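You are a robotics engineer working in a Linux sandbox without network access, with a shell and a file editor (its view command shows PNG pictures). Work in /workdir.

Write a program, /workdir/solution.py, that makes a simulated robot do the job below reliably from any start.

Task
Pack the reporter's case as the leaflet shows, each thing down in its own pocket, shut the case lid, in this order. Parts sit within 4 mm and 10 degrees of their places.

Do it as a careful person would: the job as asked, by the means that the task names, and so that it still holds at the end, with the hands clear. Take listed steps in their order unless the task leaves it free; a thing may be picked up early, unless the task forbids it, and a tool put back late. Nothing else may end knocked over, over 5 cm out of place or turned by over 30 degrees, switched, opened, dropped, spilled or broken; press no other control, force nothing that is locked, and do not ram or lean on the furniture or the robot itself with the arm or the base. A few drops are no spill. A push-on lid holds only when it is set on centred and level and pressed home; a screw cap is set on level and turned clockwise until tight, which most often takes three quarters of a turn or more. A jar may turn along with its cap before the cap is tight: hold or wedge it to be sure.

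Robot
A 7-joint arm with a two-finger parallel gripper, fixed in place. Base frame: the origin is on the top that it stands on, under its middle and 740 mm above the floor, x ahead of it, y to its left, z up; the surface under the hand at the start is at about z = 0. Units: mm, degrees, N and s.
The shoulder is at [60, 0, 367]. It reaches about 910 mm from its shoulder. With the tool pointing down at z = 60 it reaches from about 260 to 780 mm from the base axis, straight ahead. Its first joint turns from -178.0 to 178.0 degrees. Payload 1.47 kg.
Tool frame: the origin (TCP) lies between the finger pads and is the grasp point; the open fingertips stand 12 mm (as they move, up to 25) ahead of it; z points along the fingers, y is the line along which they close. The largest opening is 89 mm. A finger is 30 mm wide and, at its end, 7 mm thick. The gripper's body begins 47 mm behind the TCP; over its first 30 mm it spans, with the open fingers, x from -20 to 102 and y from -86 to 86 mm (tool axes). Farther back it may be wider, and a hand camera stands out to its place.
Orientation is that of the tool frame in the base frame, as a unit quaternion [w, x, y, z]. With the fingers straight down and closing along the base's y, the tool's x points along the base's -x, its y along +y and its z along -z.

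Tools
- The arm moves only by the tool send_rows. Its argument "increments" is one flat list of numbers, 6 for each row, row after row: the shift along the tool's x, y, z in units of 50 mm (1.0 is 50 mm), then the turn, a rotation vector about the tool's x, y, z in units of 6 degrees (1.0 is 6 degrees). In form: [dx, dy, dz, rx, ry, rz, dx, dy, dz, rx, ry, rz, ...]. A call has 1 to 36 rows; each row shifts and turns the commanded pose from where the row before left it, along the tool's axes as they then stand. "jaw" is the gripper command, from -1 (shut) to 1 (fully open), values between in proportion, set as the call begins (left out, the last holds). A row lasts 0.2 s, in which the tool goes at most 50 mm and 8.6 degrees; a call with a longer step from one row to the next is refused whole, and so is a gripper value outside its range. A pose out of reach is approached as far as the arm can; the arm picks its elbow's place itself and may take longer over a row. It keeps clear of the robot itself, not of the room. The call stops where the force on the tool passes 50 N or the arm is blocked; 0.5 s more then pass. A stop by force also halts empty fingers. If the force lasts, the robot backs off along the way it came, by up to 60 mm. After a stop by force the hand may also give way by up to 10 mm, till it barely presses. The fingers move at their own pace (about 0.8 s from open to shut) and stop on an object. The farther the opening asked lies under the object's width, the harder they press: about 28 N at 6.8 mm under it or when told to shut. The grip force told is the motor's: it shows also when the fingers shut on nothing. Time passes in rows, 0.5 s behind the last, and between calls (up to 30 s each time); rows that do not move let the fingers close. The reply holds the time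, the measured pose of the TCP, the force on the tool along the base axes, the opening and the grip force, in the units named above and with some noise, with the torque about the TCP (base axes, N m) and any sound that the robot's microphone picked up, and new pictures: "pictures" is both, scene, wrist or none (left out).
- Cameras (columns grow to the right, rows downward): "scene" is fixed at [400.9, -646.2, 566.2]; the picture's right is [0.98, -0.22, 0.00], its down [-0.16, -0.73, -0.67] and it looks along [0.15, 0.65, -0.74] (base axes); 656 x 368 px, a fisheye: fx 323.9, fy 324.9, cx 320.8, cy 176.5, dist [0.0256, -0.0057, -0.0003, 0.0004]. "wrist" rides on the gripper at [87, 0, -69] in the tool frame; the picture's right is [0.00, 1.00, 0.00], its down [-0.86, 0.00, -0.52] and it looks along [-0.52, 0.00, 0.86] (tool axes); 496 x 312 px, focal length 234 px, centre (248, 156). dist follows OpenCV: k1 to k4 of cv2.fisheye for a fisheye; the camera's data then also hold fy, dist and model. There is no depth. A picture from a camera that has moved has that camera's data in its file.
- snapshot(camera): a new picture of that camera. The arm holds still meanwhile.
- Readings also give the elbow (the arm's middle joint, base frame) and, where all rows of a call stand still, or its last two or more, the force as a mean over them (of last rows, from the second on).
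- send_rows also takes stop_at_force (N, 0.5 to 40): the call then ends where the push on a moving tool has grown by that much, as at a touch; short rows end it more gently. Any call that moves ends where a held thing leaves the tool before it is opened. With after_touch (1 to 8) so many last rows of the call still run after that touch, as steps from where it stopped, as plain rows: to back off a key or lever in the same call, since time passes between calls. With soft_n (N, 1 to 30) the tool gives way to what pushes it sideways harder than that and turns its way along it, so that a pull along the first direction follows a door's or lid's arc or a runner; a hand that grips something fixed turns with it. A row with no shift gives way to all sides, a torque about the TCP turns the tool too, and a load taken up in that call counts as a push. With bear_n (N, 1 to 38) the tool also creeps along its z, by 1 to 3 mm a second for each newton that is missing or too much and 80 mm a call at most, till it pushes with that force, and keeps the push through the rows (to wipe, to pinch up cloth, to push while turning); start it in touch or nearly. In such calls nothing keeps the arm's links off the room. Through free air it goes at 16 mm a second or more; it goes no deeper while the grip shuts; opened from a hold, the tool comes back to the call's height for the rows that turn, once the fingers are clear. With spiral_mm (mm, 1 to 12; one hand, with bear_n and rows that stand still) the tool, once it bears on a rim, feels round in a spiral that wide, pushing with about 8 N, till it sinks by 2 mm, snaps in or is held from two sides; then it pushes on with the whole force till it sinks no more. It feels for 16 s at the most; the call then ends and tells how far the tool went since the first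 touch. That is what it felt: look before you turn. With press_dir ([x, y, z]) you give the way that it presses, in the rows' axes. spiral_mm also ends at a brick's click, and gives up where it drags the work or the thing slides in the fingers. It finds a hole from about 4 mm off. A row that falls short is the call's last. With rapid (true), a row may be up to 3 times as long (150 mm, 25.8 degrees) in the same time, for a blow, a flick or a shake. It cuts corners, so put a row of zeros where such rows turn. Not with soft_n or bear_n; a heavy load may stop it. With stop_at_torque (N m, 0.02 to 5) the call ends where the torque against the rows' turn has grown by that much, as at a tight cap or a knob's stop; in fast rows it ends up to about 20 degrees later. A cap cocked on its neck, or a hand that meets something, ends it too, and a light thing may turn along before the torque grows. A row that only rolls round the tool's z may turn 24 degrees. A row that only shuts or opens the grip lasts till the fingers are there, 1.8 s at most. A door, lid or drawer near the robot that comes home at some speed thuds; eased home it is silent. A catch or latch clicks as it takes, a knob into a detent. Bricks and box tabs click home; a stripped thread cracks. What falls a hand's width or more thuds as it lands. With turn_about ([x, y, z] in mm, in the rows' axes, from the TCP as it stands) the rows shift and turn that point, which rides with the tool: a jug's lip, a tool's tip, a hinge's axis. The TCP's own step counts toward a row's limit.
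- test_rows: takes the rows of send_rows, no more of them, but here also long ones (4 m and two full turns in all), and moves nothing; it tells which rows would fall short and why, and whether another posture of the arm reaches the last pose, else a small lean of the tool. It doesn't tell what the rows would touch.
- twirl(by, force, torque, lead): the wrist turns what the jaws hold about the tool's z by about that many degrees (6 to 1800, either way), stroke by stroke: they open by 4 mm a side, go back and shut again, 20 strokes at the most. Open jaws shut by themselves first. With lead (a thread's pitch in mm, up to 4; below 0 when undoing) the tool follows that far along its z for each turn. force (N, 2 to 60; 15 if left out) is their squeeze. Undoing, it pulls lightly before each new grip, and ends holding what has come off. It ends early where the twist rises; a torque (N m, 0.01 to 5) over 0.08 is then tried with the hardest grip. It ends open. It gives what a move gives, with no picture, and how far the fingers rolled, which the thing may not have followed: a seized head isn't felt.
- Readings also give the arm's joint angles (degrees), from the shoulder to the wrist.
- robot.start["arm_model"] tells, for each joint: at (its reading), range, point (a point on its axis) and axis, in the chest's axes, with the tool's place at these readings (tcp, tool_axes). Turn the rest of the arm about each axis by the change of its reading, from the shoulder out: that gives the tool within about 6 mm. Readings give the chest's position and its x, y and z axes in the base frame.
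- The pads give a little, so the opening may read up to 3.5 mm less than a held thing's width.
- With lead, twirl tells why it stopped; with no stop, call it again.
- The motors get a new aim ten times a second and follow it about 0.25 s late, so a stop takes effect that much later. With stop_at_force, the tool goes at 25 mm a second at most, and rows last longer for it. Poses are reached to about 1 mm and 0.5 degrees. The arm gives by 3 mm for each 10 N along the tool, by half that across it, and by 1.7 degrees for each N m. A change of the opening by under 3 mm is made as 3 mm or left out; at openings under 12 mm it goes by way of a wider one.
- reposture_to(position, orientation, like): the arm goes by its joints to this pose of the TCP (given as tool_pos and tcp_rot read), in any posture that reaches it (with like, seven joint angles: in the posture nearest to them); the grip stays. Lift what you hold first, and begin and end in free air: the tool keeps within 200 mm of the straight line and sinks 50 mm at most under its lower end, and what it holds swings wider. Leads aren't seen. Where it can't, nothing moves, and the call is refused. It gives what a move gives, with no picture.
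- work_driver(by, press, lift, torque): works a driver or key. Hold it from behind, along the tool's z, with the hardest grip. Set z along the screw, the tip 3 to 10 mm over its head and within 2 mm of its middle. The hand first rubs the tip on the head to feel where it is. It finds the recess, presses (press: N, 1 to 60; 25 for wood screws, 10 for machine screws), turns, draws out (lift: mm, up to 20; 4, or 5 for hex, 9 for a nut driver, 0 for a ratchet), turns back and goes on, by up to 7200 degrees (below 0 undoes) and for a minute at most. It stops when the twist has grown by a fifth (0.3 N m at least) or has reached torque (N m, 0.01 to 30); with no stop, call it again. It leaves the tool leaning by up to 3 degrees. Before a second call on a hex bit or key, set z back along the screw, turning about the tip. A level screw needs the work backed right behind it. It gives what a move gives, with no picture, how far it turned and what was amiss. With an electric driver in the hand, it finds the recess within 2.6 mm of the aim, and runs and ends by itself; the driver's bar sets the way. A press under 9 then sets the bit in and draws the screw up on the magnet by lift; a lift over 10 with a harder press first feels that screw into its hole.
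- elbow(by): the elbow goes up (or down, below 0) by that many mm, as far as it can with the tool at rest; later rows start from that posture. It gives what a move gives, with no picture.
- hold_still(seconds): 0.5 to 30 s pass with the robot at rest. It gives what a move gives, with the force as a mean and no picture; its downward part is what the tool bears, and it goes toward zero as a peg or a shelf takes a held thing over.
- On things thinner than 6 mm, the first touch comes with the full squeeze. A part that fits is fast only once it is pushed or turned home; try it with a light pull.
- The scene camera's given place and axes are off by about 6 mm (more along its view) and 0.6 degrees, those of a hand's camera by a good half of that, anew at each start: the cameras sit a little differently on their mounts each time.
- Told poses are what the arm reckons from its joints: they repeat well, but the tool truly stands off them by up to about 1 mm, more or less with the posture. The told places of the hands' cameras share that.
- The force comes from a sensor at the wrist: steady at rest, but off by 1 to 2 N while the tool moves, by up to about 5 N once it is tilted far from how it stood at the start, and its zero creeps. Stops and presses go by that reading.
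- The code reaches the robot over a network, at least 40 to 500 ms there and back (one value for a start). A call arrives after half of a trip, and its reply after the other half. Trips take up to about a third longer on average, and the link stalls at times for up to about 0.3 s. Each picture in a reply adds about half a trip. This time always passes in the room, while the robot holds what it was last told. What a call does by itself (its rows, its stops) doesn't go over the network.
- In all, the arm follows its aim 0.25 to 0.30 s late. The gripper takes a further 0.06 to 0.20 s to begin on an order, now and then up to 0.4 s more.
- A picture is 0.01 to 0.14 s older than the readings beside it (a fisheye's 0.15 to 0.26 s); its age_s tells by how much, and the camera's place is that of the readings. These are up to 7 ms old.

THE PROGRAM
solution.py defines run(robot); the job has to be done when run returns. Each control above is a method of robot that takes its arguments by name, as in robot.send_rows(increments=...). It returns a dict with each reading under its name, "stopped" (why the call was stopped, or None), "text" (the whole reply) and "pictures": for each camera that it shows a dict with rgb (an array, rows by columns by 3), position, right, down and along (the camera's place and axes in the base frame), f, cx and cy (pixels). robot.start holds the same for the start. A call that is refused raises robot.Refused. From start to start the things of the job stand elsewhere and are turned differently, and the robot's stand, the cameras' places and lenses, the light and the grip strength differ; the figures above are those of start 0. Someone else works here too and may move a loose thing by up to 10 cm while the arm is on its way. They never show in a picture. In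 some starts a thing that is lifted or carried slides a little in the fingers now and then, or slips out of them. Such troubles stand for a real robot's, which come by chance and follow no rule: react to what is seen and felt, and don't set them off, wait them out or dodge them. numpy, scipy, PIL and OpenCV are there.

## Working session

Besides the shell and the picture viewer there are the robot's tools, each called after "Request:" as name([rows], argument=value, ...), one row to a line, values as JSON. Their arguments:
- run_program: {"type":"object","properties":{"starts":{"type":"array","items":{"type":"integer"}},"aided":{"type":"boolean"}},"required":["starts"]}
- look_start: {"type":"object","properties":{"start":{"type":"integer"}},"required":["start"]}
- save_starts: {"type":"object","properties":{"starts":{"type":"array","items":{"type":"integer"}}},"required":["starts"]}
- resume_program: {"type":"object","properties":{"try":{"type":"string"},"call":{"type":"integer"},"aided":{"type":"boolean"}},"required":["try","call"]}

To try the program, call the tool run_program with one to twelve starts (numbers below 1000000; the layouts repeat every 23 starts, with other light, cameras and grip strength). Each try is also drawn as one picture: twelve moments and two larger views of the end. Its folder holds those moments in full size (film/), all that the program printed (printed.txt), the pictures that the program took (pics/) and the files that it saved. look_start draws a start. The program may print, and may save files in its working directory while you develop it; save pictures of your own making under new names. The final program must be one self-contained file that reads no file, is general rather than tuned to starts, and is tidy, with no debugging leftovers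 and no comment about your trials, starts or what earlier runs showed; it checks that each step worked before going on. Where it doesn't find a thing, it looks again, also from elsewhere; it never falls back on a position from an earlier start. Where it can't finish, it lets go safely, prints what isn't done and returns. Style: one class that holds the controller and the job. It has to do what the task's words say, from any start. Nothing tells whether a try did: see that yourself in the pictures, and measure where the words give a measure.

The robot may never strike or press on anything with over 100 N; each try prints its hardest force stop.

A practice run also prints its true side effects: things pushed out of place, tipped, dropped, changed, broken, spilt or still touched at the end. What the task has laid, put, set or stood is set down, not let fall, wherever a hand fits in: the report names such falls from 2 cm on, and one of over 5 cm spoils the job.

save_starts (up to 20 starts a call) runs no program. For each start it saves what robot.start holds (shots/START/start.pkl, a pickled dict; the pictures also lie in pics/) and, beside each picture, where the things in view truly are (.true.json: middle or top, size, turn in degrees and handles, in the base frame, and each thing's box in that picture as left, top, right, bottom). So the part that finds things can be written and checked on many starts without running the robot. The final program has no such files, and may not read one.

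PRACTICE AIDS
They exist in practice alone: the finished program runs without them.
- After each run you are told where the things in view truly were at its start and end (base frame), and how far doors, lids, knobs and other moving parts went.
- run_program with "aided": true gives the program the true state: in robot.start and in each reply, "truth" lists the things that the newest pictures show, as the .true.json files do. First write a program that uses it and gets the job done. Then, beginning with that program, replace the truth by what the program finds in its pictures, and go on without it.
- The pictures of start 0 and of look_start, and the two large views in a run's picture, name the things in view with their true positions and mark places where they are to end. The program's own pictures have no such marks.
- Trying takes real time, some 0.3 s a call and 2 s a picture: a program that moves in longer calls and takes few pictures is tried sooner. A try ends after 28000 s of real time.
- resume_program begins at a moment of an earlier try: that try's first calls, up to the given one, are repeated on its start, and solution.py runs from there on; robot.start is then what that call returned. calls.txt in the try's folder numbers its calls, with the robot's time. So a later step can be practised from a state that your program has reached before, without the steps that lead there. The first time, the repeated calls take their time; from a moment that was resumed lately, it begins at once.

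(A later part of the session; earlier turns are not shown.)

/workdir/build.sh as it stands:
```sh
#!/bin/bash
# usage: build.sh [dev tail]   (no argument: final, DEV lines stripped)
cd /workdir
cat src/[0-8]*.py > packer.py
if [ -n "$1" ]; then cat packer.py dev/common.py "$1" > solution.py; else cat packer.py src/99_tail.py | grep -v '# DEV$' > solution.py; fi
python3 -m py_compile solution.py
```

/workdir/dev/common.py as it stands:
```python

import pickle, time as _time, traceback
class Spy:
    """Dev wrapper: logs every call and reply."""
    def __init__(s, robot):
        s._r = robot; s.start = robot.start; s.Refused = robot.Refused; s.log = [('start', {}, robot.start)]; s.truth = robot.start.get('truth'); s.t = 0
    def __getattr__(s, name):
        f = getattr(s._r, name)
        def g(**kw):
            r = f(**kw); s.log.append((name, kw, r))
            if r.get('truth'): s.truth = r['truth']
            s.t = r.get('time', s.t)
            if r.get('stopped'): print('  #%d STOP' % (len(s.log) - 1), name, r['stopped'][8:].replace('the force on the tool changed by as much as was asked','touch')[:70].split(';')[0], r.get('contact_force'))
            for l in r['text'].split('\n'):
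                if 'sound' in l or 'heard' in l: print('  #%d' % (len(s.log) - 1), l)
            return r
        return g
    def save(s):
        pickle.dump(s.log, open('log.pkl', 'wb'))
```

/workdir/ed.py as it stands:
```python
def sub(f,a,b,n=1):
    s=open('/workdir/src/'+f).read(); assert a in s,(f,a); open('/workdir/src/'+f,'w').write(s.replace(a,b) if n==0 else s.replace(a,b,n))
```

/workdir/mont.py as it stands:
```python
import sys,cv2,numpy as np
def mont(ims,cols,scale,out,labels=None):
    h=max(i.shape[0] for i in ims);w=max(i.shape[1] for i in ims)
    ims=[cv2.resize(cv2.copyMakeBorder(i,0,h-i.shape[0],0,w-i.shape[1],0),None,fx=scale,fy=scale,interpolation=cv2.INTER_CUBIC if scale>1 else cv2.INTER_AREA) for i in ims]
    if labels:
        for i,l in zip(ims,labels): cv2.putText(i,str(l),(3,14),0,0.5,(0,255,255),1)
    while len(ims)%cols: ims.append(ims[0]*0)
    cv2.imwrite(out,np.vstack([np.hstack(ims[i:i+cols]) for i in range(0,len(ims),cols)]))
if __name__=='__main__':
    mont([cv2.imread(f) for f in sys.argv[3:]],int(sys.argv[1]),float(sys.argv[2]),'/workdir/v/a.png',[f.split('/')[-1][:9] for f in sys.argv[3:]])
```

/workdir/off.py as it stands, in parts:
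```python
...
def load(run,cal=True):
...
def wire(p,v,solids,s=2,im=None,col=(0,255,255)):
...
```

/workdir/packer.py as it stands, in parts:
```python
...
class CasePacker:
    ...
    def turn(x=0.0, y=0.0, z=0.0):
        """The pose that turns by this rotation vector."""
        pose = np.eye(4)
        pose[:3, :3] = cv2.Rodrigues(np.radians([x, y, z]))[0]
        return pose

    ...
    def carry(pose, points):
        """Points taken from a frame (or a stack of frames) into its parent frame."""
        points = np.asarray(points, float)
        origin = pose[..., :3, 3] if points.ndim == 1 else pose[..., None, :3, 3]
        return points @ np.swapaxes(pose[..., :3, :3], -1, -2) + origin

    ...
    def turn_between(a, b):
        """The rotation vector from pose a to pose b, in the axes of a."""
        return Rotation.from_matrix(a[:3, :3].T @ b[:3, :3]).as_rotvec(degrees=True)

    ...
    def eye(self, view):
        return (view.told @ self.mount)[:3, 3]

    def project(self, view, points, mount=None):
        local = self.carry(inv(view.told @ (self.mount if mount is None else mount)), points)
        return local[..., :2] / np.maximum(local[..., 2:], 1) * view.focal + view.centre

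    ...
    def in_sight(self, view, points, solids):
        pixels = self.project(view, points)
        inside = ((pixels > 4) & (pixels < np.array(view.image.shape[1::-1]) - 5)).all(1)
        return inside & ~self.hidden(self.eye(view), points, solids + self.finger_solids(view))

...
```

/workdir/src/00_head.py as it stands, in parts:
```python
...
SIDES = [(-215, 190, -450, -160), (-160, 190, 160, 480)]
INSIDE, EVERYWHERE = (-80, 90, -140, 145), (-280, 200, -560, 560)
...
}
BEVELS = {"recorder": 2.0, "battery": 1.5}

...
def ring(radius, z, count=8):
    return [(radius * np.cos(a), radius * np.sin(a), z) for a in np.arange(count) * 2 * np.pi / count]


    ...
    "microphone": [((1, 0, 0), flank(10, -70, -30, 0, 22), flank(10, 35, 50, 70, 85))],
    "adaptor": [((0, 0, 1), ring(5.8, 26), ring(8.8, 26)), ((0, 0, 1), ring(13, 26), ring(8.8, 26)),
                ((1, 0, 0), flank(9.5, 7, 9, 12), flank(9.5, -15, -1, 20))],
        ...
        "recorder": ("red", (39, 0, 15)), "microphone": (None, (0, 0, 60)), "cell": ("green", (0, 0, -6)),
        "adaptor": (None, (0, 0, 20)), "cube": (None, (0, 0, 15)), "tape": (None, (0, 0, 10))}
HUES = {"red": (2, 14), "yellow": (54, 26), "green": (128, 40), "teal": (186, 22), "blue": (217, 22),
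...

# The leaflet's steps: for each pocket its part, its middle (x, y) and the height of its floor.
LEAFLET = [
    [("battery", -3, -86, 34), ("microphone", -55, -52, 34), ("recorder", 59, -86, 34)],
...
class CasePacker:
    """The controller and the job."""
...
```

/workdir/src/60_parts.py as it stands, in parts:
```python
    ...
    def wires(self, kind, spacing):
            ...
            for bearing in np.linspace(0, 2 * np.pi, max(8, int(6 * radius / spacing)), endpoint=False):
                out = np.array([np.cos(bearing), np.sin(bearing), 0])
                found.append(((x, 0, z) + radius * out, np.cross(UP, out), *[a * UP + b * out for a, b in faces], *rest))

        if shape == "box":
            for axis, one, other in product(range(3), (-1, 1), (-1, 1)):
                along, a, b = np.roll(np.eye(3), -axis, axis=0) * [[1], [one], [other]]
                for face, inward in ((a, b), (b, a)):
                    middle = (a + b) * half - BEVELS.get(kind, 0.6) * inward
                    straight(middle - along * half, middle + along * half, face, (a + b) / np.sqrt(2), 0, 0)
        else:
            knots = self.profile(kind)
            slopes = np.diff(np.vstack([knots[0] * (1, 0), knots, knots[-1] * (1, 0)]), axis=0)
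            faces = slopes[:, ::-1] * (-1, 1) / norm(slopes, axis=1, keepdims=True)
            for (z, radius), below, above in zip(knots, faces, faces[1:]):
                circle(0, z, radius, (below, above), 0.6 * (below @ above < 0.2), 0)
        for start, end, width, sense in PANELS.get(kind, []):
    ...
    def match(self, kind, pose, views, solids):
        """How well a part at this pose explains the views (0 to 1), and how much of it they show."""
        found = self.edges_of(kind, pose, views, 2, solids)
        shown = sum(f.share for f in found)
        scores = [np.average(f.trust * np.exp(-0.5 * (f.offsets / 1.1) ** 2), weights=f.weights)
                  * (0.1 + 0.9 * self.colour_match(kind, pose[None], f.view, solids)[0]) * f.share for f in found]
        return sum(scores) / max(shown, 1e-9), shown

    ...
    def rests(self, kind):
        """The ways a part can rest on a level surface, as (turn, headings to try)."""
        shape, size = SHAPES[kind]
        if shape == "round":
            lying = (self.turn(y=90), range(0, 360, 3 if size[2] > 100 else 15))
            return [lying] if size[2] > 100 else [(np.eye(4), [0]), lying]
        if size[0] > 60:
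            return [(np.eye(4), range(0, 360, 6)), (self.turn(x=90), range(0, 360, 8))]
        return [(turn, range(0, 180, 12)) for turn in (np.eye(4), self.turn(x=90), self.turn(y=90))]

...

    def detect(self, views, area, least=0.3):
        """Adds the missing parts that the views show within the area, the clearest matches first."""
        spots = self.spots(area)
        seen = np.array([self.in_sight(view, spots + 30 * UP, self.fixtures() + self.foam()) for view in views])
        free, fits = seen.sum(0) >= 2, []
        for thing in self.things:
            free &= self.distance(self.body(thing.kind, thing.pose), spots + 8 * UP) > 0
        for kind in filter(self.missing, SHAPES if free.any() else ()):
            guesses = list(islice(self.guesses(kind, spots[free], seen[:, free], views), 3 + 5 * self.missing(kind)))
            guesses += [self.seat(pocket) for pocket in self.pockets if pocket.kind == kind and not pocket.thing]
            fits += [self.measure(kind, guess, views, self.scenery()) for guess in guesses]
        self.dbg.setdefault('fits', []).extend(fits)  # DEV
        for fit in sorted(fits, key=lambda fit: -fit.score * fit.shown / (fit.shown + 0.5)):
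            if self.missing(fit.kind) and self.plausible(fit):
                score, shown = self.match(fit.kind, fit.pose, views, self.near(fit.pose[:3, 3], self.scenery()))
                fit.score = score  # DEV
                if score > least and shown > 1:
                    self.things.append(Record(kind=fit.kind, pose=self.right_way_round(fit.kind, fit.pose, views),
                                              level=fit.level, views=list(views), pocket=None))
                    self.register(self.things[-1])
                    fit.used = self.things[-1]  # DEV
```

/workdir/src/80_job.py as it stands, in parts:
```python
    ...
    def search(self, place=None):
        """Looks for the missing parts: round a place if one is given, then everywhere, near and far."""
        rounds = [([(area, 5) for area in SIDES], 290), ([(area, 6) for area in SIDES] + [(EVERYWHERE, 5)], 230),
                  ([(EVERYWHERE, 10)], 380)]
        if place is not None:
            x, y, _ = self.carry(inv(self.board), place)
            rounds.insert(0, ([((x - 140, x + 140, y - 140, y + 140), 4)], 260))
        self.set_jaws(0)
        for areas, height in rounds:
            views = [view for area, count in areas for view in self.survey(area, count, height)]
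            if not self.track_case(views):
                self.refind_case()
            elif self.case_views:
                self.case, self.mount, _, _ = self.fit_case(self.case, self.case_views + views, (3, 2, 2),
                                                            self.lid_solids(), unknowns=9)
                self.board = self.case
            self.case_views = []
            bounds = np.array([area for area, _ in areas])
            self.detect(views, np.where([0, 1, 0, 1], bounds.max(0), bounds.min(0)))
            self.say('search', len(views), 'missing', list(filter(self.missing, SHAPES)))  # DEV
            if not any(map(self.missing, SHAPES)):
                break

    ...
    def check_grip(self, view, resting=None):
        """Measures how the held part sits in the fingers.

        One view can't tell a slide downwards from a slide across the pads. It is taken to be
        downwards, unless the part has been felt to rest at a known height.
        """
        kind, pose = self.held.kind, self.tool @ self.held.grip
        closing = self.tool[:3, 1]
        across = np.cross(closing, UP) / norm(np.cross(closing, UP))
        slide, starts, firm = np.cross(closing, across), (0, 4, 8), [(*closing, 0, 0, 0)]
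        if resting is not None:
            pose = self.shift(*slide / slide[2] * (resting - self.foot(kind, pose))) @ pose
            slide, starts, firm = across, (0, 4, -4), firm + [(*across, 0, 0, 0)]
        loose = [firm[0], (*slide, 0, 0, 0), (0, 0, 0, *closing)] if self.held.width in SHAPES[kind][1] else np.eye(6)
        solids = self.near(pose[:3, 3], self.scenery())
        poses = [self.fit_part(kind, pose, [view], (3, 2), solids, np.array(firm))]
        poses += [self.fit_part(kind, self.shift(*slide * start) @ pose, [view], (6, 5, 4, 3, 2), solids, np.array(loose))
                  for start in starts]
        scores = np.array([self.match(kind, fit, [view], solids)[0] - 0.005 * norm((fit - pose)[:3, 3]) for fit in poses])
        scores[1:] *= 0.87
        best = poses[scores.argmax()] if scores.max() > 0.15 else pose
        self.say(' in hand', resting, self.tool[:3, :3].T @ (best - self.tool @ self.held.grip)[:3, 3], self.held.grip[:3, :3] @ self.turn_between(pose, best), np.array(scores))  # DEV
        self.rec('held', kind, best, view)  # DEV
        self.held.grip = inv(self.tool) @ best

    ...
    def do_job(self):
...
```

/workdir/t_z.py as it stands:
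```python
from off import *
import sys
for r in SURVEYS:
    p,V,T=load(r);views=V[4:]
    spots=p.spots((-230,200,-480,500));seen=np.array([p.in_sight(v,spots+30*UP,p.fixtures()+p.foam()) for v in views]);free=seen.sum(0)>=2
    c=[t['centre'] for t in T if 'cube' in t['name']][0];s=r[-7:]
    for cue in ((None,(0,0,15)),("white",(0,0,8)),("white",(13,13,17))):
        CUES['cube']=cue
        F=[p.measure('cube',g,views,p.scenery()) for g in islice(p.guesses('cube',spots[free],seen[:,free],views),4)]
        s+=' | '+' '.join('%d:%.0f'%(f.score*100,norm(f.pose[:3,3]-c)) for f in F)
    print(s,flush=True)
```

View /workdir/v/a.png

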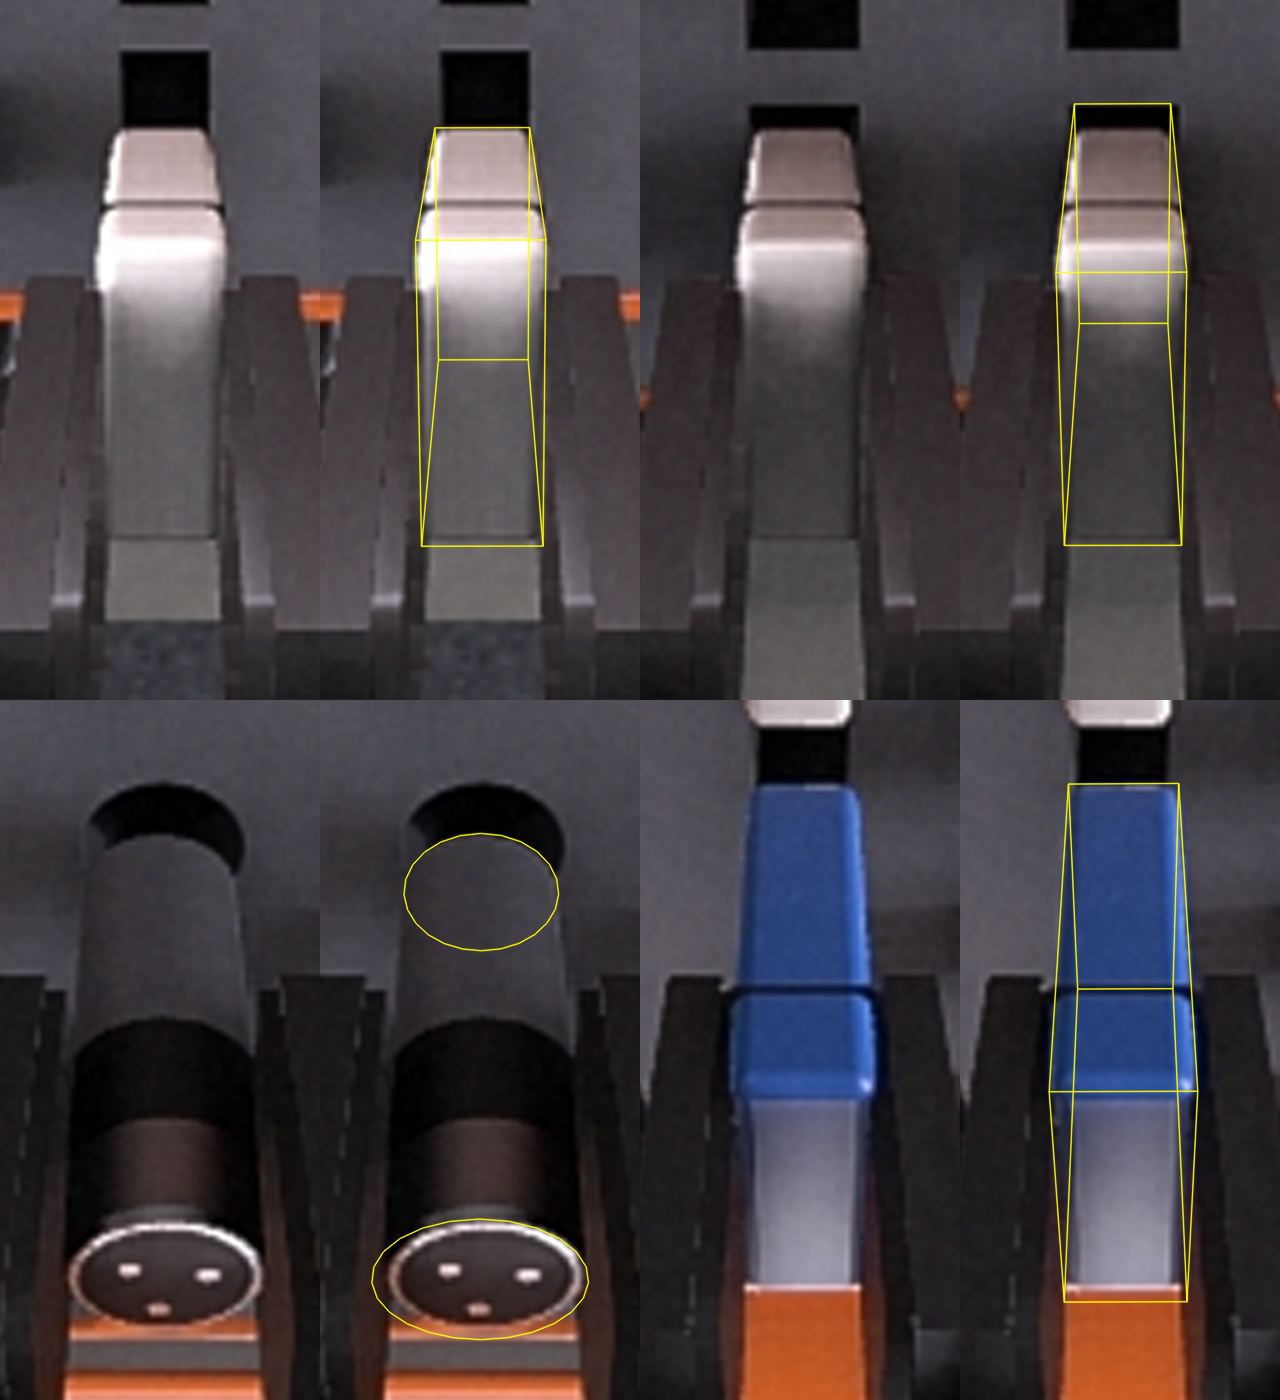

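```bash
cd /workdir && export OMP_NUM_THREADS=1 && python3 - <<'E'
from ed import sub
sub('80_job.py','''        scores = np.array([self.match(kind, fit, [view], solids)[0] - 0.005 * norm((fit - pose)[:3, 3]) for fit in poses])
''','''        scores = np.array([self.match(kind, fit, [view], solids)[0] - 0.005 * norm((fit - pose)[:3, 3])
                           - 0.01 * norm(self.turn_between(fit, pose)) for fit in poses])
''')
sub('00_head.py','ring(8.8, 26)','ring(8.5, 26)',0)
sub('00_head.py','BEVELS = {"recorder": 2.0, "battery": 1.5}','BEVELS = {"recorder": 2.0, "battery": 1.5, "cube": 0.6}')
sub('60_parts.py','BEVELS.get(kind, 0.6)','BEVELS.get(kind, 1.0)')
E
sed -i "s/c=\[t\['centre'\] for t in T if 'cube' in t\['name'\]\]\[0\]/c=([t['centre'] for t in T if 'cube' in t['name']]+[(0,0,0)])[0]/" t_z.py; python3 t_z.py
```

```text
_start0 | 86:394 49:393 54:393 51:534 | 86:394 49:393 54:393 41:791 | 86:394 54:393 48:394 45:394
_start1 | 49:3 47:3 52:135 50:2 | 53:2 49:2 32:125 33:737 | 91:1 50:2 55:135 47:3
_start2 | 89:544 54:544 52:420 48:544 | 89:544 43:544 46:861 45:895 | 89:544 53:544 89:544 89:544
_start3 | 51:514 52:513 47:514 58:399 | 48:514 51:514 38:795 28:347 | 91:514 52:513 53:514 48:514
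_start4 | 51:2 51:3 49:3 52:2 | 51:2 51:3 38:744 32:702 | 93:1 51:2 51:3 50:2
_start5 | 56:222 39:730 43:708 38:732 | 38:731 44:709 34:707 41:703 | 37:215 33:730 39:241 30:256
_start9 | 91:1 46:2 55:2 38:163 | 91:1 45:7 38:2 38:163 | 91:1 45:8 47:7 91:1
start10 | 88:1 39:7 54:229 41:7 | 88:1 44:5 39:3 56:4 | 88:1 88:1 38:11 55:229
start11 | 81:2 56:11 46:79 43:5 | 81:2 47:7 39:5 36:771 | 80:2 70:4 34:262 30:769
start12 | 58:394 52:394 58:449 45:395 | 53:394 54:394 32:352 29:347 | 58:394 92:394 54:394 92:394
start16 | 55:3 56:3 50:96 51:3 | 54:3 56:3 28:561 29:184 | 94:0 54:3 52:3 56:3
start18 | 54:507 53:506 55:466 49:506 | 52:506 50:507 32:754 25:355 | 90:507 49:506 56:466 32:347
start20 | 63:590 60:590 27:605 29:592 | 63:590 28:405 49:560 25:398 | 87:563 60:590 60:590 25:398
```

```bash
cd /workdir && export OMP_NUM_THREADS=1 && python3 - <<'E'
from ed import sub
sub('00_head.py','"cube": (None, (0, 0, 15))','"cube": ("white", (13, 13, 17))')
sub('60_parts.py','''        return [(turn, range(0, 180, 12)) for turn in (np.eye(4), self.turn(x=90), self.turn(y=90))]''','''        if size[0] == size[1]:
            return [(np.eye(4), range(0, 360, 11)), (self.turn(x=90), range(0, 360, 12))]
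        return [(turn, range(0, 180, 12)) for turn in (np.eye(4), self.turn(x=90), self.turn(y=90))]''')
E
cat > t_z.py <<'E'
from off import *
r='runs/007_start5'
p,V,T=load(r);views=V[4:]
t=[t for t in T if 'cube' in t['name']];print(t,p.carry(inv(p.case),t[0]['centre']))
ims=[]
for v in views:
    if p.in_sight(v,np.array([t[0]['centre']]),[])[0]:
        u=(p.project(v,t[0]['centre'])*3).astype(int);im=cv2.copyMakeBorder(wire(p,v,[],3),150,150,150,150,0);ims.append(im[u[1]:u[1]+300,u[0]:u[0]+300])
mont(ims,5,1,'v/a.png')
E
python3 t_z.py
```

```text
[{'name': 'news cube', 'centre': [-80.0, 521.0, 23.0], 'size': [38.0, 38.0, 34.0], 'yaw': 62.0, 'tilt': 17, 'foot_top_z': [0.0, 47.0]}] [136.86446056 414.88282516  23.        ]
```

View /workdir/v/a.png

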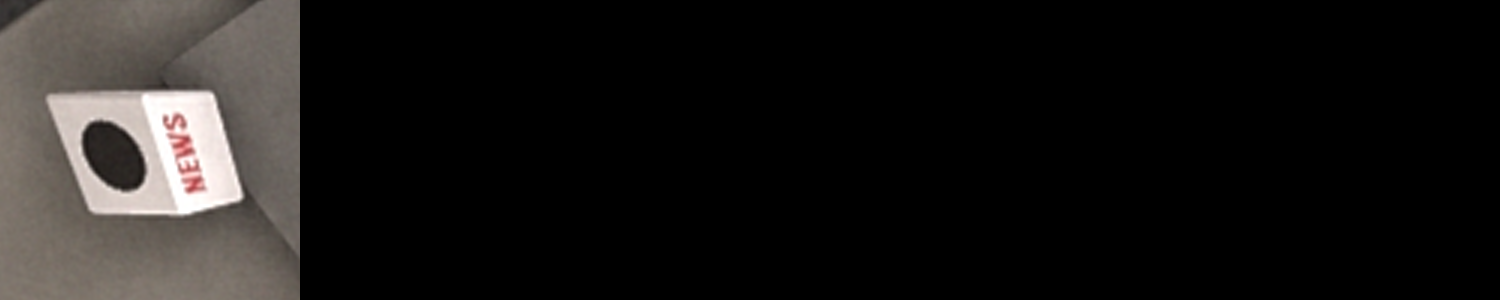

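```bash
cd /workdir && export OMP_NUM_THREADS=1 && python3 - <<'E'
from ed import sub
sub('00_head.py','''
# The leaflet's steps''','''
# The match that a part has to reach where racks or other parts can look somewhat like it.
CLEAR_MATCH = {"white wallet": 0.68, "cube": 0.62, "red wallet": 0.55, "adaptor": 0.47, "recorder": 0.47,
               "tape": 0.47, "microphone": 0.42}

# The leaflet's steps''')
sub('60_parts.py','def detect(self, views, area, least=0.3):','def detect(self, views, area, strictness=1.0):')
sub('60_parts.py','if score > least and shown > 1:','if score > strictness * CLEAR_MATCH.get(fit.kind, 0.35) and shown > 1:')
sub('80_job.py','''        rounds = [([(area, 5) for area in SIDES], 290), ([(area, 6) for area in SIDES] + [(EVERYWHERE, 5)], 230),
                  ([(EVERYWHERE, 10)], 380)]
''','''        rounds = [([(area, 5) for area in SIDES], 290, 1.0),
                  ([(SIDES[1], 6), (INSIDE, 3), (SIDES[0], 6)], 230, 0.9), ([(EVERYWHERE, 14)], 340, 0.75)]
''')
sub('80_job.py','4)], 260))','4)], 260, 1.0))')
sub('80_job.py','for areas, height in rounds','for areas, height, strictness in rounds')
sub('80_job.py','bounds.max(0), bounds.min(0)))','bounds.max(0), bounds.min(0)), strictness)')
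E
cat > dev/full.py <<'E'
NAME={'field recorder':'recorder','interview microphone':'microphone','teal battery pack':'battery','green spare cell':'cell','barrel adaptor':'adaptor','red card wallet':'red wallet','blue card wallet':'blue wallet','white card wallet':'white wallet','gaffer tape roll':'tape','purple earphone pod':'pod','yellow wind muff':'muff','news cube':'cube'}
def run(robot):
    import io, contextlib, re, copy
    robot = Spy(robot); p = CasePacker(robot); t0 = _time.time(); p.dbg = {}; out = io.StringIO(); states = {}
    nm = p.next_move
    def next_move(pocket):
        states[len(robot.log) - 1] = (p.case, p.board, p.mount, [(t.kind, t.pose, t.level, p.pockets.index(t.pocket) if 0 else [i for i, q in enumerate(p.pockets) if q is t.pocket]) for t in p.things], list(p.barred))
        return nm(pocket)
    p.next_move = next_move
    try:
        with contextlib.redirect_stdout(out):
            p.do_job()
    except Exception:
        out.write(traceback.format_exc())
    finally:
        robot.save(); pickle.dump((p.board, p.mount), open('cal2.pkl', 'wb')); pickle.dump(p.dbg.get('rec'), open('rec.pkl', 'wb')); pickle.dump(states, open('states.pkl', 'wb'))
        text = out.getvalue(); open('say.txt', 'w').write(text); L = text.strip().split('\n')
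        print('; '.join(l[:60] for l in L[:-2] if re.search('REFIND|LOST|NO |REFUSED|refind|tap [3-9]|passed|blocked', l))[:900]); print('\n'.join(L[-2:]))
        print('END t=%.0f calls=%d real=%.0f takes=%d retaps=%d' % (robot.t, len(robot.log), _time.time() - t0, text.count('] take '), len(re.findall('tap [1-9]', text))))
E
./build.sh dev/full.py
```

```text
(no output)
```

Request:
run_program(starts=[3,0,12,1], aided=true)

```text
start 3: the program ran to its end; ended at 1126 s after 545 calls; force stops 0; side effects: none; picture: runs/011_start3/film.png
truly, at the start (base frame, mm): field recorder middle [530.0, -560.0, 25.0], turned -180.0 degrees; interview microphone middle [329.0, -520.0, 26.0], turned 90.0 degrees; teal battery pack middle [405.0, -525.0, 25.0], turned 90.0 degrees; green spare cell middle [195.0, -612.0, 7.0], turned 92.0 degrees; green spare cell middle [370.0, -438.0, 35.0], turned -38.0 degrees; green spare cell middle [257.0, -406.0, 35.0], turned 30.0 degrees; green spare cell middle [229.0, -535.0, 35.0], turned 152.0 degrees; barrel adaptor middle [357.0, 133.0, 36.0], turned 71.0 degrees; barrel adaptor middle [297.0, -22.0, 36.0], turned -37.0 degrees; barrel adaptor middle [447.0, 74.0, 36.0], turned 127.0 degrees; red card wallet middle [343.0, -51.0, 31.0], turned 48.0 degrees; blue card wallet middle [481.0, -45.0, 31.0], turned 23.0 degrees; white card wallet middle [298.0, 101.0, 31.0], turned 142.0 degrees; gaffer tape roll middle [399.0, 14.0, 23.0], turned 20.0 degrees; purple earphone pod middle [534.0, 173.0, 20.0], turned 151.0 degrees; yellow wind muff middle [533.0, -6.0, 33.0], turned -95.0 degrees
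truly, at the end (base frame, mm): case lid middle [393.0, -235.0, 74.0], turned to -0.0 degrees (shut 0.0, open 105.0); orange reporter case middle [408.0, -235.0, 30.0], turned 90.0 degrees; grey parts board middle [385.0, -235.0, 14.0], turned 90.0 degrees
truly, parts that move: case lid turns from 0 (shut) to 105 (open) degrees: -0 at the start, -0 to -0 on the way, -0 at the end
[31] REFIND battery; [142]  LOST 0.0; [142] REFIND cell; [271]  LOST 0.0; [271] REFIND adaptor; [374]  LOST 0.0; [374] REFIND cell
[544] lid 40 gap -5.06
Not done: the lid is not shut; not packed: nothing.
END t=1126 calls=546 real=1375 takes=33 retaps=0

start 0: the program ran to its end; ended at 1139 s after 524 calls; force stops 0; side effects: none; picture: runs/011_start0/film.png
truly, at the start (base frame, mm): field recorder middle [500.0, -604.0, 25.0], turned -82.0 degrees; interview microphone middle [329.0, -520.0, 26.0], turned 90.0 degrees; teal battery pack middle [392.0, -456.0, 25.0], turned -68.0 degrees; green spare cell middle [216.0, -454.0, 25.0], turned -16.0 degrees; green spare cell middle [216.0, -598.0, 25.0], turned -127.0 degrees; green spare cell middle [294.0, -565.0, 35.0], turned 32.0 degrees; green spare cell middle [390.0, -573.0, 35.0], turned 99.0 degrees; barrel adaptor middle [384.0, -29.0, 36.0], turned -97.0 degrees; barrel adaptor middle [434.0, 85.0, 36.0], turned 35.0 degrees; barrel adaptor middle [265.0, 95.0, 40.0], turned 90.0 degrees; red card wallet middle [502.0, 205.0, 16.0], turned 175.0 degrees; blue card wallet middle [310.0, 199.0, 16.0], turned -4.0 degrees; white card wallet middle [454.0, 147.0, 31.0], turned -179.0 degrees; gaffer tape roll middle [521.0, 110.0, 23.0], turned -52.0 degrees; purple earphone pod middle [400.0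, 160.0, 23.0], turned -86.0 degrees; yellow wind muff middle [532.0, 25.0, 33.0], turned -62.0 degrees
truly, at the end (base frame, mm): field recorder middle [445.0, -322.0, 49.0], turned 90.0 degrees; interview microphone middle [330.0, -287.0, 45.0], turned 90.0 degrees; teal battery pack middle [382.0, -321.0, 49.0], turned 90.0 degrees; green spare cell middle [459.0, -238.0, 43.0], turned -36.0 degrees; green spare cell middle [370.0, -238.0, 43.0], turned 153.0 degrees; green spare cell middle [399.0, -237.0, 43.0], turned -147.0 degrees; green spare cell middle [430.0, -238.0, 43.0], turned -122.0 degrees; barrel adaptor middle [414.0, -199.0, 44.0], turned -66.0 degrees; barrel adaptor middle [374.0, -200.0, 44.0], turned -35.0 degrees; barrel adaptor middle [454.0, -200.0, 44.0], turned 50.0 degrees; red card wallet middle [377.0, -162.0, 45.0], turned -90.0 degrees; blue card wallet middle [417.0, -162.0, 45.0], turned 90.0 degrees; white card wallet middle [459.0, -161.0, 45.0], turned 90.0 degrees; gaffer tape roll middle [329.0, -166.0, 50.0], turned -2.0 degrees; purple earphone pod middle [328.0, -111.0, 50.0], turned -136.0 degrees; yellow wind muff middle [359.0, -54.0, 29.0], turned 71.0 degrees
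[117] NO PLAN recorder; [117] NO PLAN recorder; [125]  NO WAY; [125]  LOST 0.0; [125] REFIND cell; [340]  LOST 30.0; [340] REFIND muff; [351] REFUSED [-39.1, 21.0, -0.8, 101.7, -16.8, 51.0, -120.1; [390] REFUSED [-84.3, 49.6, 0.0, 64.9, 36.5, 74.9, 17.1] [-3; [430] NO PLAN muff; [459] NO PLAN muff; [503] NO PLAN muff; [503] NO PLAN muff; [512] NO PLAN muff; [512] NO PLAN muff
[521] inspect tape [0.7, 0.84, 0.0] True 0.86
Not done: the lid is not shut; not packed: muff.
END t=1139 calls=523 real=1371 takes=20 retaps=1

start 12: the program ran to its end; ended at 1028 s after 459 calls; force stops 0; side effects: none; picture: runs/011_start12/film.png
truly, at the start (base frame, mm): field recorder middle [710.0, 519.0, 25.0], turned 72.0 degrees; interview microphone middle [620.0, 329.0, 26.0], turned -180.0 degrees; teal battery pack middle [704.0, 418.0, 25.0], turned 20.0 degrees; green spare cell middle [538.0, 227.0, 35.0], turned 46.0 degrees; green spare cell middle [553.0, 409.0, 35.0], turned -25.0 degrees; green spare cell middle [601.0, 229.0, 35.0], turned 92.0 degrees; green spare cell middle [514.0, 365.0, 35.0], turned -134.0 degrees; barrel adaptor middle [0.0, 406.0, 36.0], turned -107.0 degrees; barrel adaptor middle [-48.0, 316.0, 36.0], turned 130.0 degrees; barrel adaptor middle [52.0, 294.0, 36.0], turned 22.0 degrees; red card wallet middle [6.0, 303.0, 31.0], turned -99.0 degrees; blue card wallet middle [-33.0, 473.0, 31.0], turned 156.0 degrees; white card wallet middle [11.0, 502.0, 31.0], turned -81.0 degrees; gaffer tape roll middle [109.0, 435.0, 23.0], turned 43.0 degrees; purple earphone pod middle [140.0, 500.0, 23.0], turned 89.0 degrees; yellow wind muff middle [74.0, 528.0, 33.0], turned -9.0 degrees
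truly, at the end (base frame, mm): case lid middle [335.0, 392.0, 79.0], turned to 2.5 degrees (shut 0.0, open 105.0); orange reporter case middle [335.0, 408.0, 30.0], turned 180.0 degrees; grey parts board middle [335.0, 385.0, 14.0], turned -180.0 degrees
truly, parts that move: case lid turns from 0 (shut) to 105 (open) degrees: 2.5 at the start, 2.5 to 2.5 on the way, 2.5 at the end
[115] NO PLAN recorder; [115] NO PLAN recorder
[458] lid 12 gap 2.44
The case is packed and shut.
END t=1028 calls=460 real=1218 takes=18 retaps=0

start 1: the program ran to its end; ended at 959 s after 470 calls; force stops 0; side effects: none; picture: runs/011_start1/film.png
truly, at the start (base frame, mm): field recorder middle [517.0, -592.0, 25.0], turned 19.0 degrees; interview microphone middle [329.0, -520.0, 26.0], turned 90.0 degrees; teal battery pack middle [377.0, -457.0, 25.0], turned 84.0 degrees; green spare cell middle [387.0, -545.0, 35.0], turned 166.0 degrees; green spare cell middle [444.0, -476.0, 35.0], turned -78.0 degrees; barrel adaptor middle [300.0, 84.0, 36.0], turned 49.0 degrees; barrel adaptor middle [290.0, 209.0, 9.0], turned 177.0 degrees; barrel adaptor middle [472.0, 61.0, 36.0], turned 94.0 degrees; red card wallet middle [340.0, 45.0, 35.0], turned 90.0 degrees; blue card wallet middle [366.0, 150.0, 31.0], turned -173.0 degrees; white card wallet middle [408.0, 61.0, 31.0], turned -80.0 degrees; gaffer tape roll middle [396.0, 6.0, 23.0], turned -169.0 degrees; purple earphone pod middle [540.0, 77.0, 23.0], turned 20.0 degrees; yellow wind muff middle [495.0, 5.0, 33.0], turned 90.0 degrees; news cube middle [414.0, 139.0, 27.0], turned 8.0 degrees; case lid middle [241.0, -235.0, 142.0], turned to 105.0 degrees (shut 0.0, open 105.0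)
truly, at the end (base frame, mm): case lid middle [393.0, -235.0, 74.0], turned to -0.0 degrees (shut 0.0, open 105.0); orange reporter case middle [408.0, -235.0, 30.0], turned 90.0 degrees; grey parts board middle [385.0, -235.0, 14.0], turned 90.0 degrees
truly, parts that move: case lid turns from 0 (shut) to 105 (open) degrees: 105 at the start, -0 to 105 on the way, -0 at the end
[117] NO PLAN recorder; [117] NO PLAN recorder; [313] REFIND muff; [435]  tap 3 off [0.82, -1.45, 13.04] [-0.1, -0.9, -2.4] 49.; [439]  tap 4 off [0.19, 1.38, 1.84] [-0.2, -0.9, -2.6] 49.9
[469] lid 40 gap -4.86
Not done: the lid is not shut; not packed: nothing.
END t=959 calls=471 real=1179 takes=21 retaps=4
```

```bash
cd /workdir; grep -v STOP runs/011_start3/say.txt | cut -c1-150 | grep -v ' case \| grip ' | head -190
```

```text
[28] search 10 missing []
[28] take battery cost 7.79 to pocket lean 0.0 0.0
[31]  seen [0.07, 0.59, 0.0] -0.1 score 0.0 1.0
[31] REFIND battery
[40] search 4 missing []
[40]  found [([58.3, -223.1, 25.0], 0, False)]
[40] take battery cost 7.78 to pocket lean 0.0 0.0
[44]  seen [-0.36, -0.11, 0.0] 0.55 score 0.81 1.0
[50]  in hand None [-0.0, 0.31, -0.04] [0.0, 1.65, 0.0] [0.5, 0.55, 0.54, 0.32]
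[52]  tap 0 off [0.67, 0.21, 1.54] [0.3, 0.2, -2.0] 23.9
[55]  seen [0.17, -1.15, 0.0] 0.24 score 0.88 0.76
[55] take microphone cost 28.67 to pocket lean 0.0 0.0
[58]  seen [0.49, -0.37, 0.0] -0.0 score 0.82 0.89
[64]  in hand None [-0.0, -0.26, -1.02] [-0.0, 1.99, 0.0] [0.7, 0.71, 0.71, 0.34]
[66]  tap 0 off [0.52, 0.38, 2.85] [0.2, 0.3, -2.1] 20.9
[67]  in hand None [-0.03, 0.16, -0.84] [0.0, 2.81, 0.0] [0.68, 0.71, 0.71, 0.16]
[70]  seen [0.15, -0.31, 0.0] -0.0 score 0.77 0.51
[70] take recorder cost 16.94 to pocket lean 7.5 7.5
[73]  seen [0.2, 0.4, 0.0] -0.0 score 0.87 1.0
[79]  in hand None [0.08, -0.38, -0.57] [0.0, 0.95, -0.0] [0.65, 0.7, 0.51, 0.12]
[81]  tap 0 off [0.1, -0.83, 5.82] [0.1, 0.2, -2.9] 50.0
[82]  in hand None [-0.52, 0.09, 4.65] [-0.0, 0.46, -0.0] [0.33, 0.71, 0.72, 0.72]
[85]  seen [-0.16, 0.91, 0.0] 0.04 score 0.9 0.95
[85] take cell cost 10.29 to pocket lean 0.0 0.0
[88]  seen [0.42, -0.22, 0.0] 0.0 score 0.7 1.0
[94]  in hand None [-0.0, -0.71, -1.73] [0.0, -0.57, 0.0] [0.67, 0.71, 0.61, 0.21]
[96]  tap 0 off [-0.08, -0.67, 1.84] [0.2, 0.4, -1.0] 14.0
[99]  seen [-0.35, -0.14, 0.0] 0.0 score 0.68 0.54
[99] take cell cost 9.75 to pocket lean 0.0 0.0
[102]  seen [0.33, 0.24, 0.0] 0.0 score 0.79 1.0
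[108]  in hand None [0.0, -0.71, 0.0] [0.0, 0.0, 0.0] [0.65, 0.56, 0.56, 0.22]
[110]  tap 0 off [-0.41, 0.07, 0.0] [0.3, 0.6, 0.0] 14.0
[113]  seen [-1.06, 0.12, 0.0] 0.0 score 0.73 0.54
[113] take cell cost 32.63 to pocket lean 22.5 22.5
[117]  seen [0.2, -0.37, 0.0] 0.0 score 0.81 0.92
[124]  in hand None [0.0, 0.35, -0.0] [0.0, 0.0, 0.0] [0.65, 0.55, 0.48, 0.22]
[126]  tap 0 off [-0.39, -0.21, -0.29] [-0.2, 0.6, -0.6] 14.0
[129]  seen [0.57, 0.73, 0.0] 0.0 score 0.28 0.56
[129] take cell cost 4.8 to [10.0, -295.0, 17.0] lean 0.0 0.0
[133]  seen [-0.1, -0.26, 0.0] -0.0 score 0.81 1.0
[139]  in hand None [-0.0, -0.13, -0.0] [0.0, 0.0, 0.0] [0.29, 0.29, 0.29, 0.08]
[141]  tap 0 off [-0.13, -0.05, 49.68] [0.3, 0.2, -1.4] 0.0
[142]  LOST 0.0
[142] REFIND cell
[151] search 4 missing []
[151]  found [([-9.1, -287.8, 17.0], 90, False)]
[151] take cell cost 4.8 to [10.0, -295.0, 17.0] lean 0.0 0.0
[154]  seen [0.29, 0.04, 0.0] 0.0 score 0.83 1.0
[160]  in hand None [-0.0, 0.4, 0.0] [0.0, 0.0, 0.0] [0.26, 0.22, 0.05, 0.02]
[162]  tap 0 off [-0.06, -0.91, -0.2] [0.2, 0.6, -0.5] 14.0
[165]  seen [0.06, 2.28, 0.0] -0.0 score 0.78 1.0
[165] take cell cost 4.8 to [10.0, -295.0, 17.0] lean 0.0 0.0
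[168]  seen [-0.14, -0.13, 0.0] -0.0 score 0.85 1.0
[174]  in hand None [-0.0, -0.16, 0.0] [0.0, 0.0, 0.0] [0.3, 0.27, 0.27, 0.08]
[176]  tap 0 off [-0.51, -0.07, -0.1] [-0.2, 0.3, -0.5] 13.7
[179]  seen [0.25, -0.07, 0.0] 0.0 score 0.84 1.0
[179] take cell cost 4.8 to [10.0, -295.0, 17.0] lean 0.0 0.0
[182]  seen [-0.41, -0.06, 0.0] -0.0 score 0.77 1.0
[188]  in hand None [0.0, -0.1, 0.0] [0.0, 0.0, 0.0] [0.28, 0.27, 0.27, 0.08]
[190]  tap 0 off [0.12, -0.24, -0.0] [-0.1, 0.5, -0.5] 13.7
[193]  seen [-0.23, 0.17, 0.0] -0.0 score 0.83 1.0
[193] take cell cost 4.8 to [10.0, -295.0, 17.0] lean 0.0 0.0
[196]  seen [0.07, -0.14, 0.0] 0.0 score 0.82 1.0
[202]  in hand None [0.0, -0.06, 0.0] [0.0, 0.0, 0.0] [0.31, 0.27, 0.12, 0.07]
[204]  tap 0 off [0.03, -0.03, -1.11] [0.3, 0.9, -0.1] 13.7
[207]  seen [0.15, 0.21, 0.0] 0.0 score 0.8 1.0
[207] take cell cost 4.8 to [10.0, -295.0, 17.0] lean 0.0 0.0
[210]  seen [0.22, 0.01, 0.0] 0.0 score 0.83 1.0
[216]  in hand None [0.0, 0.1, -0.0] [0.0, 0.0, 0.0] [0.26, 0.23, 0.06, 0.01]
[218]  tap 0 off [0.28, -0.48, -0.0] [-0.1, 0.4, -0.7] 13.7
[221]  seen [-0.29, 0.34, 0.0] 0.0 score 0.83 1.0
[221] take cell cost 4.8 to [10.0, -295.0, 17.0] lean 0.0 0.0
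[224]  seen [0.14, -0.04, 0.0] 0.0 score 0.8 1.0
[230]  in hand None [0.0, -0.05, -0.0] [0.0, 0.0, 0.0] [0.24, 0.2, 0.04, -0.02]
[232]  tap 0 off [0.13, -0.52, -0.5] [0.1, 0.6, -0.3] 13.7
[235]  seen [-0.22, 0.57, 0.0] 0.0 score 0.84 1.0
[235] take cell cost 4.8 to [10.0, -295.0, 17.0] lean 0.0 0.0
[238]  seen [0.08, -0.01, 0.0] -0.0 score 0.85 1.0
[244]  in hand None [-0.0, 0.24, -0.0] [0.0, 0.0, 0.0] [0.29, 0.24, 0.24, 0.02]
[246]  tap 0 off [0.19, -0.51, -0.3] [0.0, 0.4, -0.5] 13.7
[249]  seen [0.29, 0.73, 0.0] -0.0 score 0.8 1.0
[249] take adaptor cost 10.21 to pocket lean 7.5 7.5
[253]  seen [0.09, -0.2, 0.0] 0.0 score 0.63 1.0
[259]  in hand None [-0.12, -0.25, 0.96] [0.0, 0.35, -0.0] [0.42, 0.56, 0.56, -0.04]
[261]  tap 0 off [0.85, -0.81, -0.16] [0.0, 0.2, -0.3] 18.7
[264]  seen [-0.08, -0.22, 0.0] 0.0 score 0.86 0.71
[264] take adaptor cost 11.48 to pocket lean 7.5 7.5
[267]  seen [-0.29, 0.33, 0.0] 0.0 score 0.75 1.0
[271]  LOST 0.0
[271] REFIND adaptor
[280] search 4 missing []
[280]  found [([-28.5, 368.5, 36.0], 0, False)]
[280] take adaptor cost 11.47 to pocket lean 7.5 7.5
[283]  seen [0.19, 0.19, 0.0] 0.0 score 0.75 1.0
[289]  in hand None [0.0, -0.22, 0.0] [0.0, 0.0, 0.0] [0.67, 0.6, 0.61, -0.02]
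[291]  tap 0 off [0.64, -0.5, -0.4] [0.1, 0.6, -0.7] 18.7
[294]  seen [0.52, 0.07, 0.0] 0.0 score 0.81 0.72
[294] take adaptor cost 18.04 to pocket lean 15.0 15.0
[297]  seen [0.58, 0.54, 0.0] 0.0 score 0.83 0.93
[303]  in hand None [0.11, 0.04, 0.41] [0.0, 2.1, 0.0] [0.42, 0.43, -0.02, -0.06]
[305]  tap 0 off [0.59, -0.09, -0.33] [-0.5, 0.3, -0.5] 18.7
[308]  seen [-0.07, -0.07, 0.0] 0.0 score 0.83 0.73
[308] take cell cost 4.8 to [10.0, -295.0, 17.0] lean 0.0 0.0
[312]  seen [-0.35, 0.17, 0.0] 0.0 score 0.81 1.0
[318]  in hand None [0.0, -0.07, 0.0] [0.0, 0.0, 0.0] [0.24, 0.22, 0.05, -0.01]
[320]  tap 0 off [0.2, -0.35, -0.29] [-0.2, 0.7, -0.6] 13.7
[323]  seen [0.15, 0.08, 0.0] -0.0 score 0.8 1.0
[323] take cell cost 4.8 to [10.0, -295.0, 17.0] lean 0.0 0.0
[326]  seen [-0.34, -0.08, 0.0] 0.0 score 0.81 1.0
[332]  in hand None [0.0, 0.07, 0.0] [0.0, 0.0, 0.0] [0.26, 0.23, 0.06, 0.03]
[334]  tap 0 off [-0.33, -0.49, -0.29] [0.0, 0.4, -0.4] 13.7
[337]  seen [0.18, 0.27, 0.0] 0.0 score 0.82 1.0
[337] take cell cost 4.8 to [10.0, -295.0, 17.0] lean 0.0 0.0
[340]  seen [0.03, 0.28, 0.0] -0.0 score 0.81 1.0
[346]  in hand None [-0.0, 0.82, -1.06] [0.0, -0.54, -0.0] [0.27, 0.27, 0.04, -0.0]
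[348]  tap 0 off [0.97, -0.12, 1.12] [0.6, 0.1, -0.8] 13.7
[351]  seen [-0.47, 0.15, 0.0] -0.0 score 0.8 1.0
[351] take cell cost 4.8 to [10.0, -295.0, 17.0] lean 0.0 0.0
[354]  seen [0.03, 0.22, 0.0] 0.0 score 0.8 1.0
[360]  in hand None [0.0, -0.14, 0.0] [0.0, 0.0, 0.0] [0.33, 0.31, 0.31, 0.11]
[362]  tap 0 off [-0.66, 0.21, -0.03] [-0.2, 0.4, -0.1] 13.7
[365]  seen [0.44, 0.01, 0.0] 0.0 score 0.78 1.0
[365] take cell cost 4.8 to [10.0, -295.0, 17.0] lean 0.0 0.0
[368]  seen [-0.09, -0.16, 0.0] 0.0 score 0.8 1.0
[374]  LOST 0.0
[374] REFIND cell
[383] search 4 missing []
[383]  found [([-29.2, -297.0, 17.0], 90, False)]
[383] take cell cost 49.64 to [10.0, -295.0, 34.5] lean 30.0 60.0
[386]  seen [-0.46, -0.74, 0.0] -0.0 score 0.76 1.0
[393]  in hand None [-0.94, -0.25, 0.54] [0.0, 0.8, -0.0] [0.48, 0.58, 0.58, 0.58]
[395]  tap 0 off [0.87, 0.37, -0.31] [0.5, 0.0, -0.8] 14.0
[398]  seen [-0.45, 0.16, 0.0] 0.0 score 0.62 1.0
[398] take cell cost 10.04 to pocket lean 0.0 0.0
[403]  seen [0.54, -0.08, 0.0] 0.0 score 0.71 1.0
[409]  in hand None [0.0, -0.27, -1.53] [-0.0, -0.45, -0.0] [0.64, 0.69, 0.49, 0.29]
[411]  tap 0 off [-1.03, -0.03, 1.33] [0.9, -0.4, -0.6] 14.0
[414]  seen [-0.66, -0.04, 0.0] 0.0 score 0.75 0.54
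[414] take white wallet cost 16.77 to pocket lean 15.0 15.0
[417]  seen [0.3, -0.1, 0.0] -0.24 score 0.96 0.91
[423]  in hand None [-0.0, -0.49, 0.0] [0.0, 0.0, 0.0] [0.75, 0.65, 0.65, 0.65]
[425]  tap 0 off [-0.05, 0.37, -1.91] [0.4, 0.1, -0.1] 12.1
[428]  seen [-0.95, -0.07, 0.0] -0.04 score 0.94 0.72
[428] take blue wallet cost 9.4 to pocket lean 7.5 7.5
[431]  seen [-0.09, 0.19, 0.0] 0.17 score 0.81 1.0
[437]  in hand None [0.0, -0.11, -0.0] [0.0, 0.0, 0.0] [0.77, 0.65, 0.65, 0.6]
[439]  tap 0 off [-0.33, 0.11, -1.9] [1.0, -0.4, -0.9] 12.1
[442]  seen [1.64, 0.15, 0.0] -0.13 score 0.94 0.54
[442] take red wallet cost 13.85 to pocket lean 7.5 7.5
[445]  seen [0.43, 0.3, 0.0] 1.3 score 0.78 1.0
[451]  in hand None [0.0, -0.1, -0.0] [0.0, 0.0, 0.0] [0.87, 0.74, 0.74, 0.56]
[453]  tap 0 off [-0.42, -0.49, -2.1] [0.8, -0.1, -0.8] 12.1
[456]  seen [1.93, 0.31, 0.0] 0.28 score 0.96 0.57
[456] take cube cost 9.41 to pocket lean 0.0 0.0
[459]  seen [0.62, -0.04, 0.0] -0.14 score 0.88 1.0
[465]  in hand None [0.0, -0.41, -0.0] [0.0, 0.0, 0.0] [0.72, 0.66, 0.66, 0.02]
[467]  tap 0 off [0.25, -0.14, 0.19] [0.6, 0.1, -0.5] 38.0
[470]  seen [-0.93, -0.0, 0.0] 0.22 score 0.91 0.82
[470] take muff cost 17.4 to pocket lean 0.0 0.0
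[473]  seen [0.13, -0.45, 0.0] 0.01 score 0.84 1.0
[479]  in hand None [0.0, 2.17, 2.46] [0.0, -7.82, 0.0] [0.18, 0.25, 0.26, 0.11]
[481]  in hand None [-0.0, -0.02, -0.0] [0.0, 0.0, 0.0] [0.37, 0.23, 0.24, 0.23]
[483]  tap 0 off [-0.95, 0.39, -1.79] [0.6, -0.1, -1.0] 30.4
[486]  seen [-0.35, -1.01, 0.0] 0.0 score 0.95 0.55
[486] take pod cost 23.8 to pocket lean 16.26 15.0
[489]  seen [0.18, 0.39, 0.06] 0.0 score 0.94 1.0
[496]  in hand None [0.23, 0.01, 0.84] [0.0, -2.71, 0.0] [0.64, 0.73, 0.73, 0.26]
[498]  tap 0 off [0.7, -0.12, -0.21] [0.5, -0.1, -1.1] 39.2
[501]  seen [-0.51, 0.14, 0.0] -0.0 score 0.98 0.6
[501] take tape cost 28.79 to pocket lean 15.0 15.0
[505]  seen [0.09, -0.06, 0.0] 0.0 score 0.82 1.0
[513]  in hand None [-0.0, -0.08, 0.0] [0.0, 0.0, 0.0] [0.78, 0.69, 0.25, 0.01]
[515]  tap 0 off [-0.17, -0.68, -0.4] [0.5, 0.4, -0.4] 41.9
[518]  seen [0.03, 0.08, 0.0] -0.0 score 0.9 0.79
[527] inspect battery [0.01, 0.84, 0.0] True 0.82
[527] inspect microphone [0.95, 0.28, 0.0] True 0.85
[527] inspect recorder [0.16, -0.46, 0.0] True 0.9
[527] inspect cell [-0.1, 0.3, 0.0] True 0.53
[527] inspect cell [-0.92, 0.25, 0.0] True 0.61
[527] inspect cell [-0.59, 0.05, 0.0] True 0.62
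[527] inspect cell [-1.1, -0.14, 0.0] True 0.72
[527] inspect adaptor [0.69, -0.85, 0.0] True 0.67
[527] inspect adaptor [1.11, -0.53, 0.0] True 0.78
[527] inspect adaptor [0.43, -0.15, 0.0] True 0.75
[527] inspect white wallet [0.83, 0.68, 0.0] True 0.96
[527] inspect blue wallet [1.02, -0.02, 0.0] True 0.84
[527] inspect red wallet [-0.17, -0.37, 0.0] True 0.87
[527] inspect cube [-0.01, -0.3, 0.0] True 0.92
[527] inspect muff [0.31, -1.48, -2.78] False 0.96
[527] inspect pod [0.66, -0.07, 0.0] True 0.85
```

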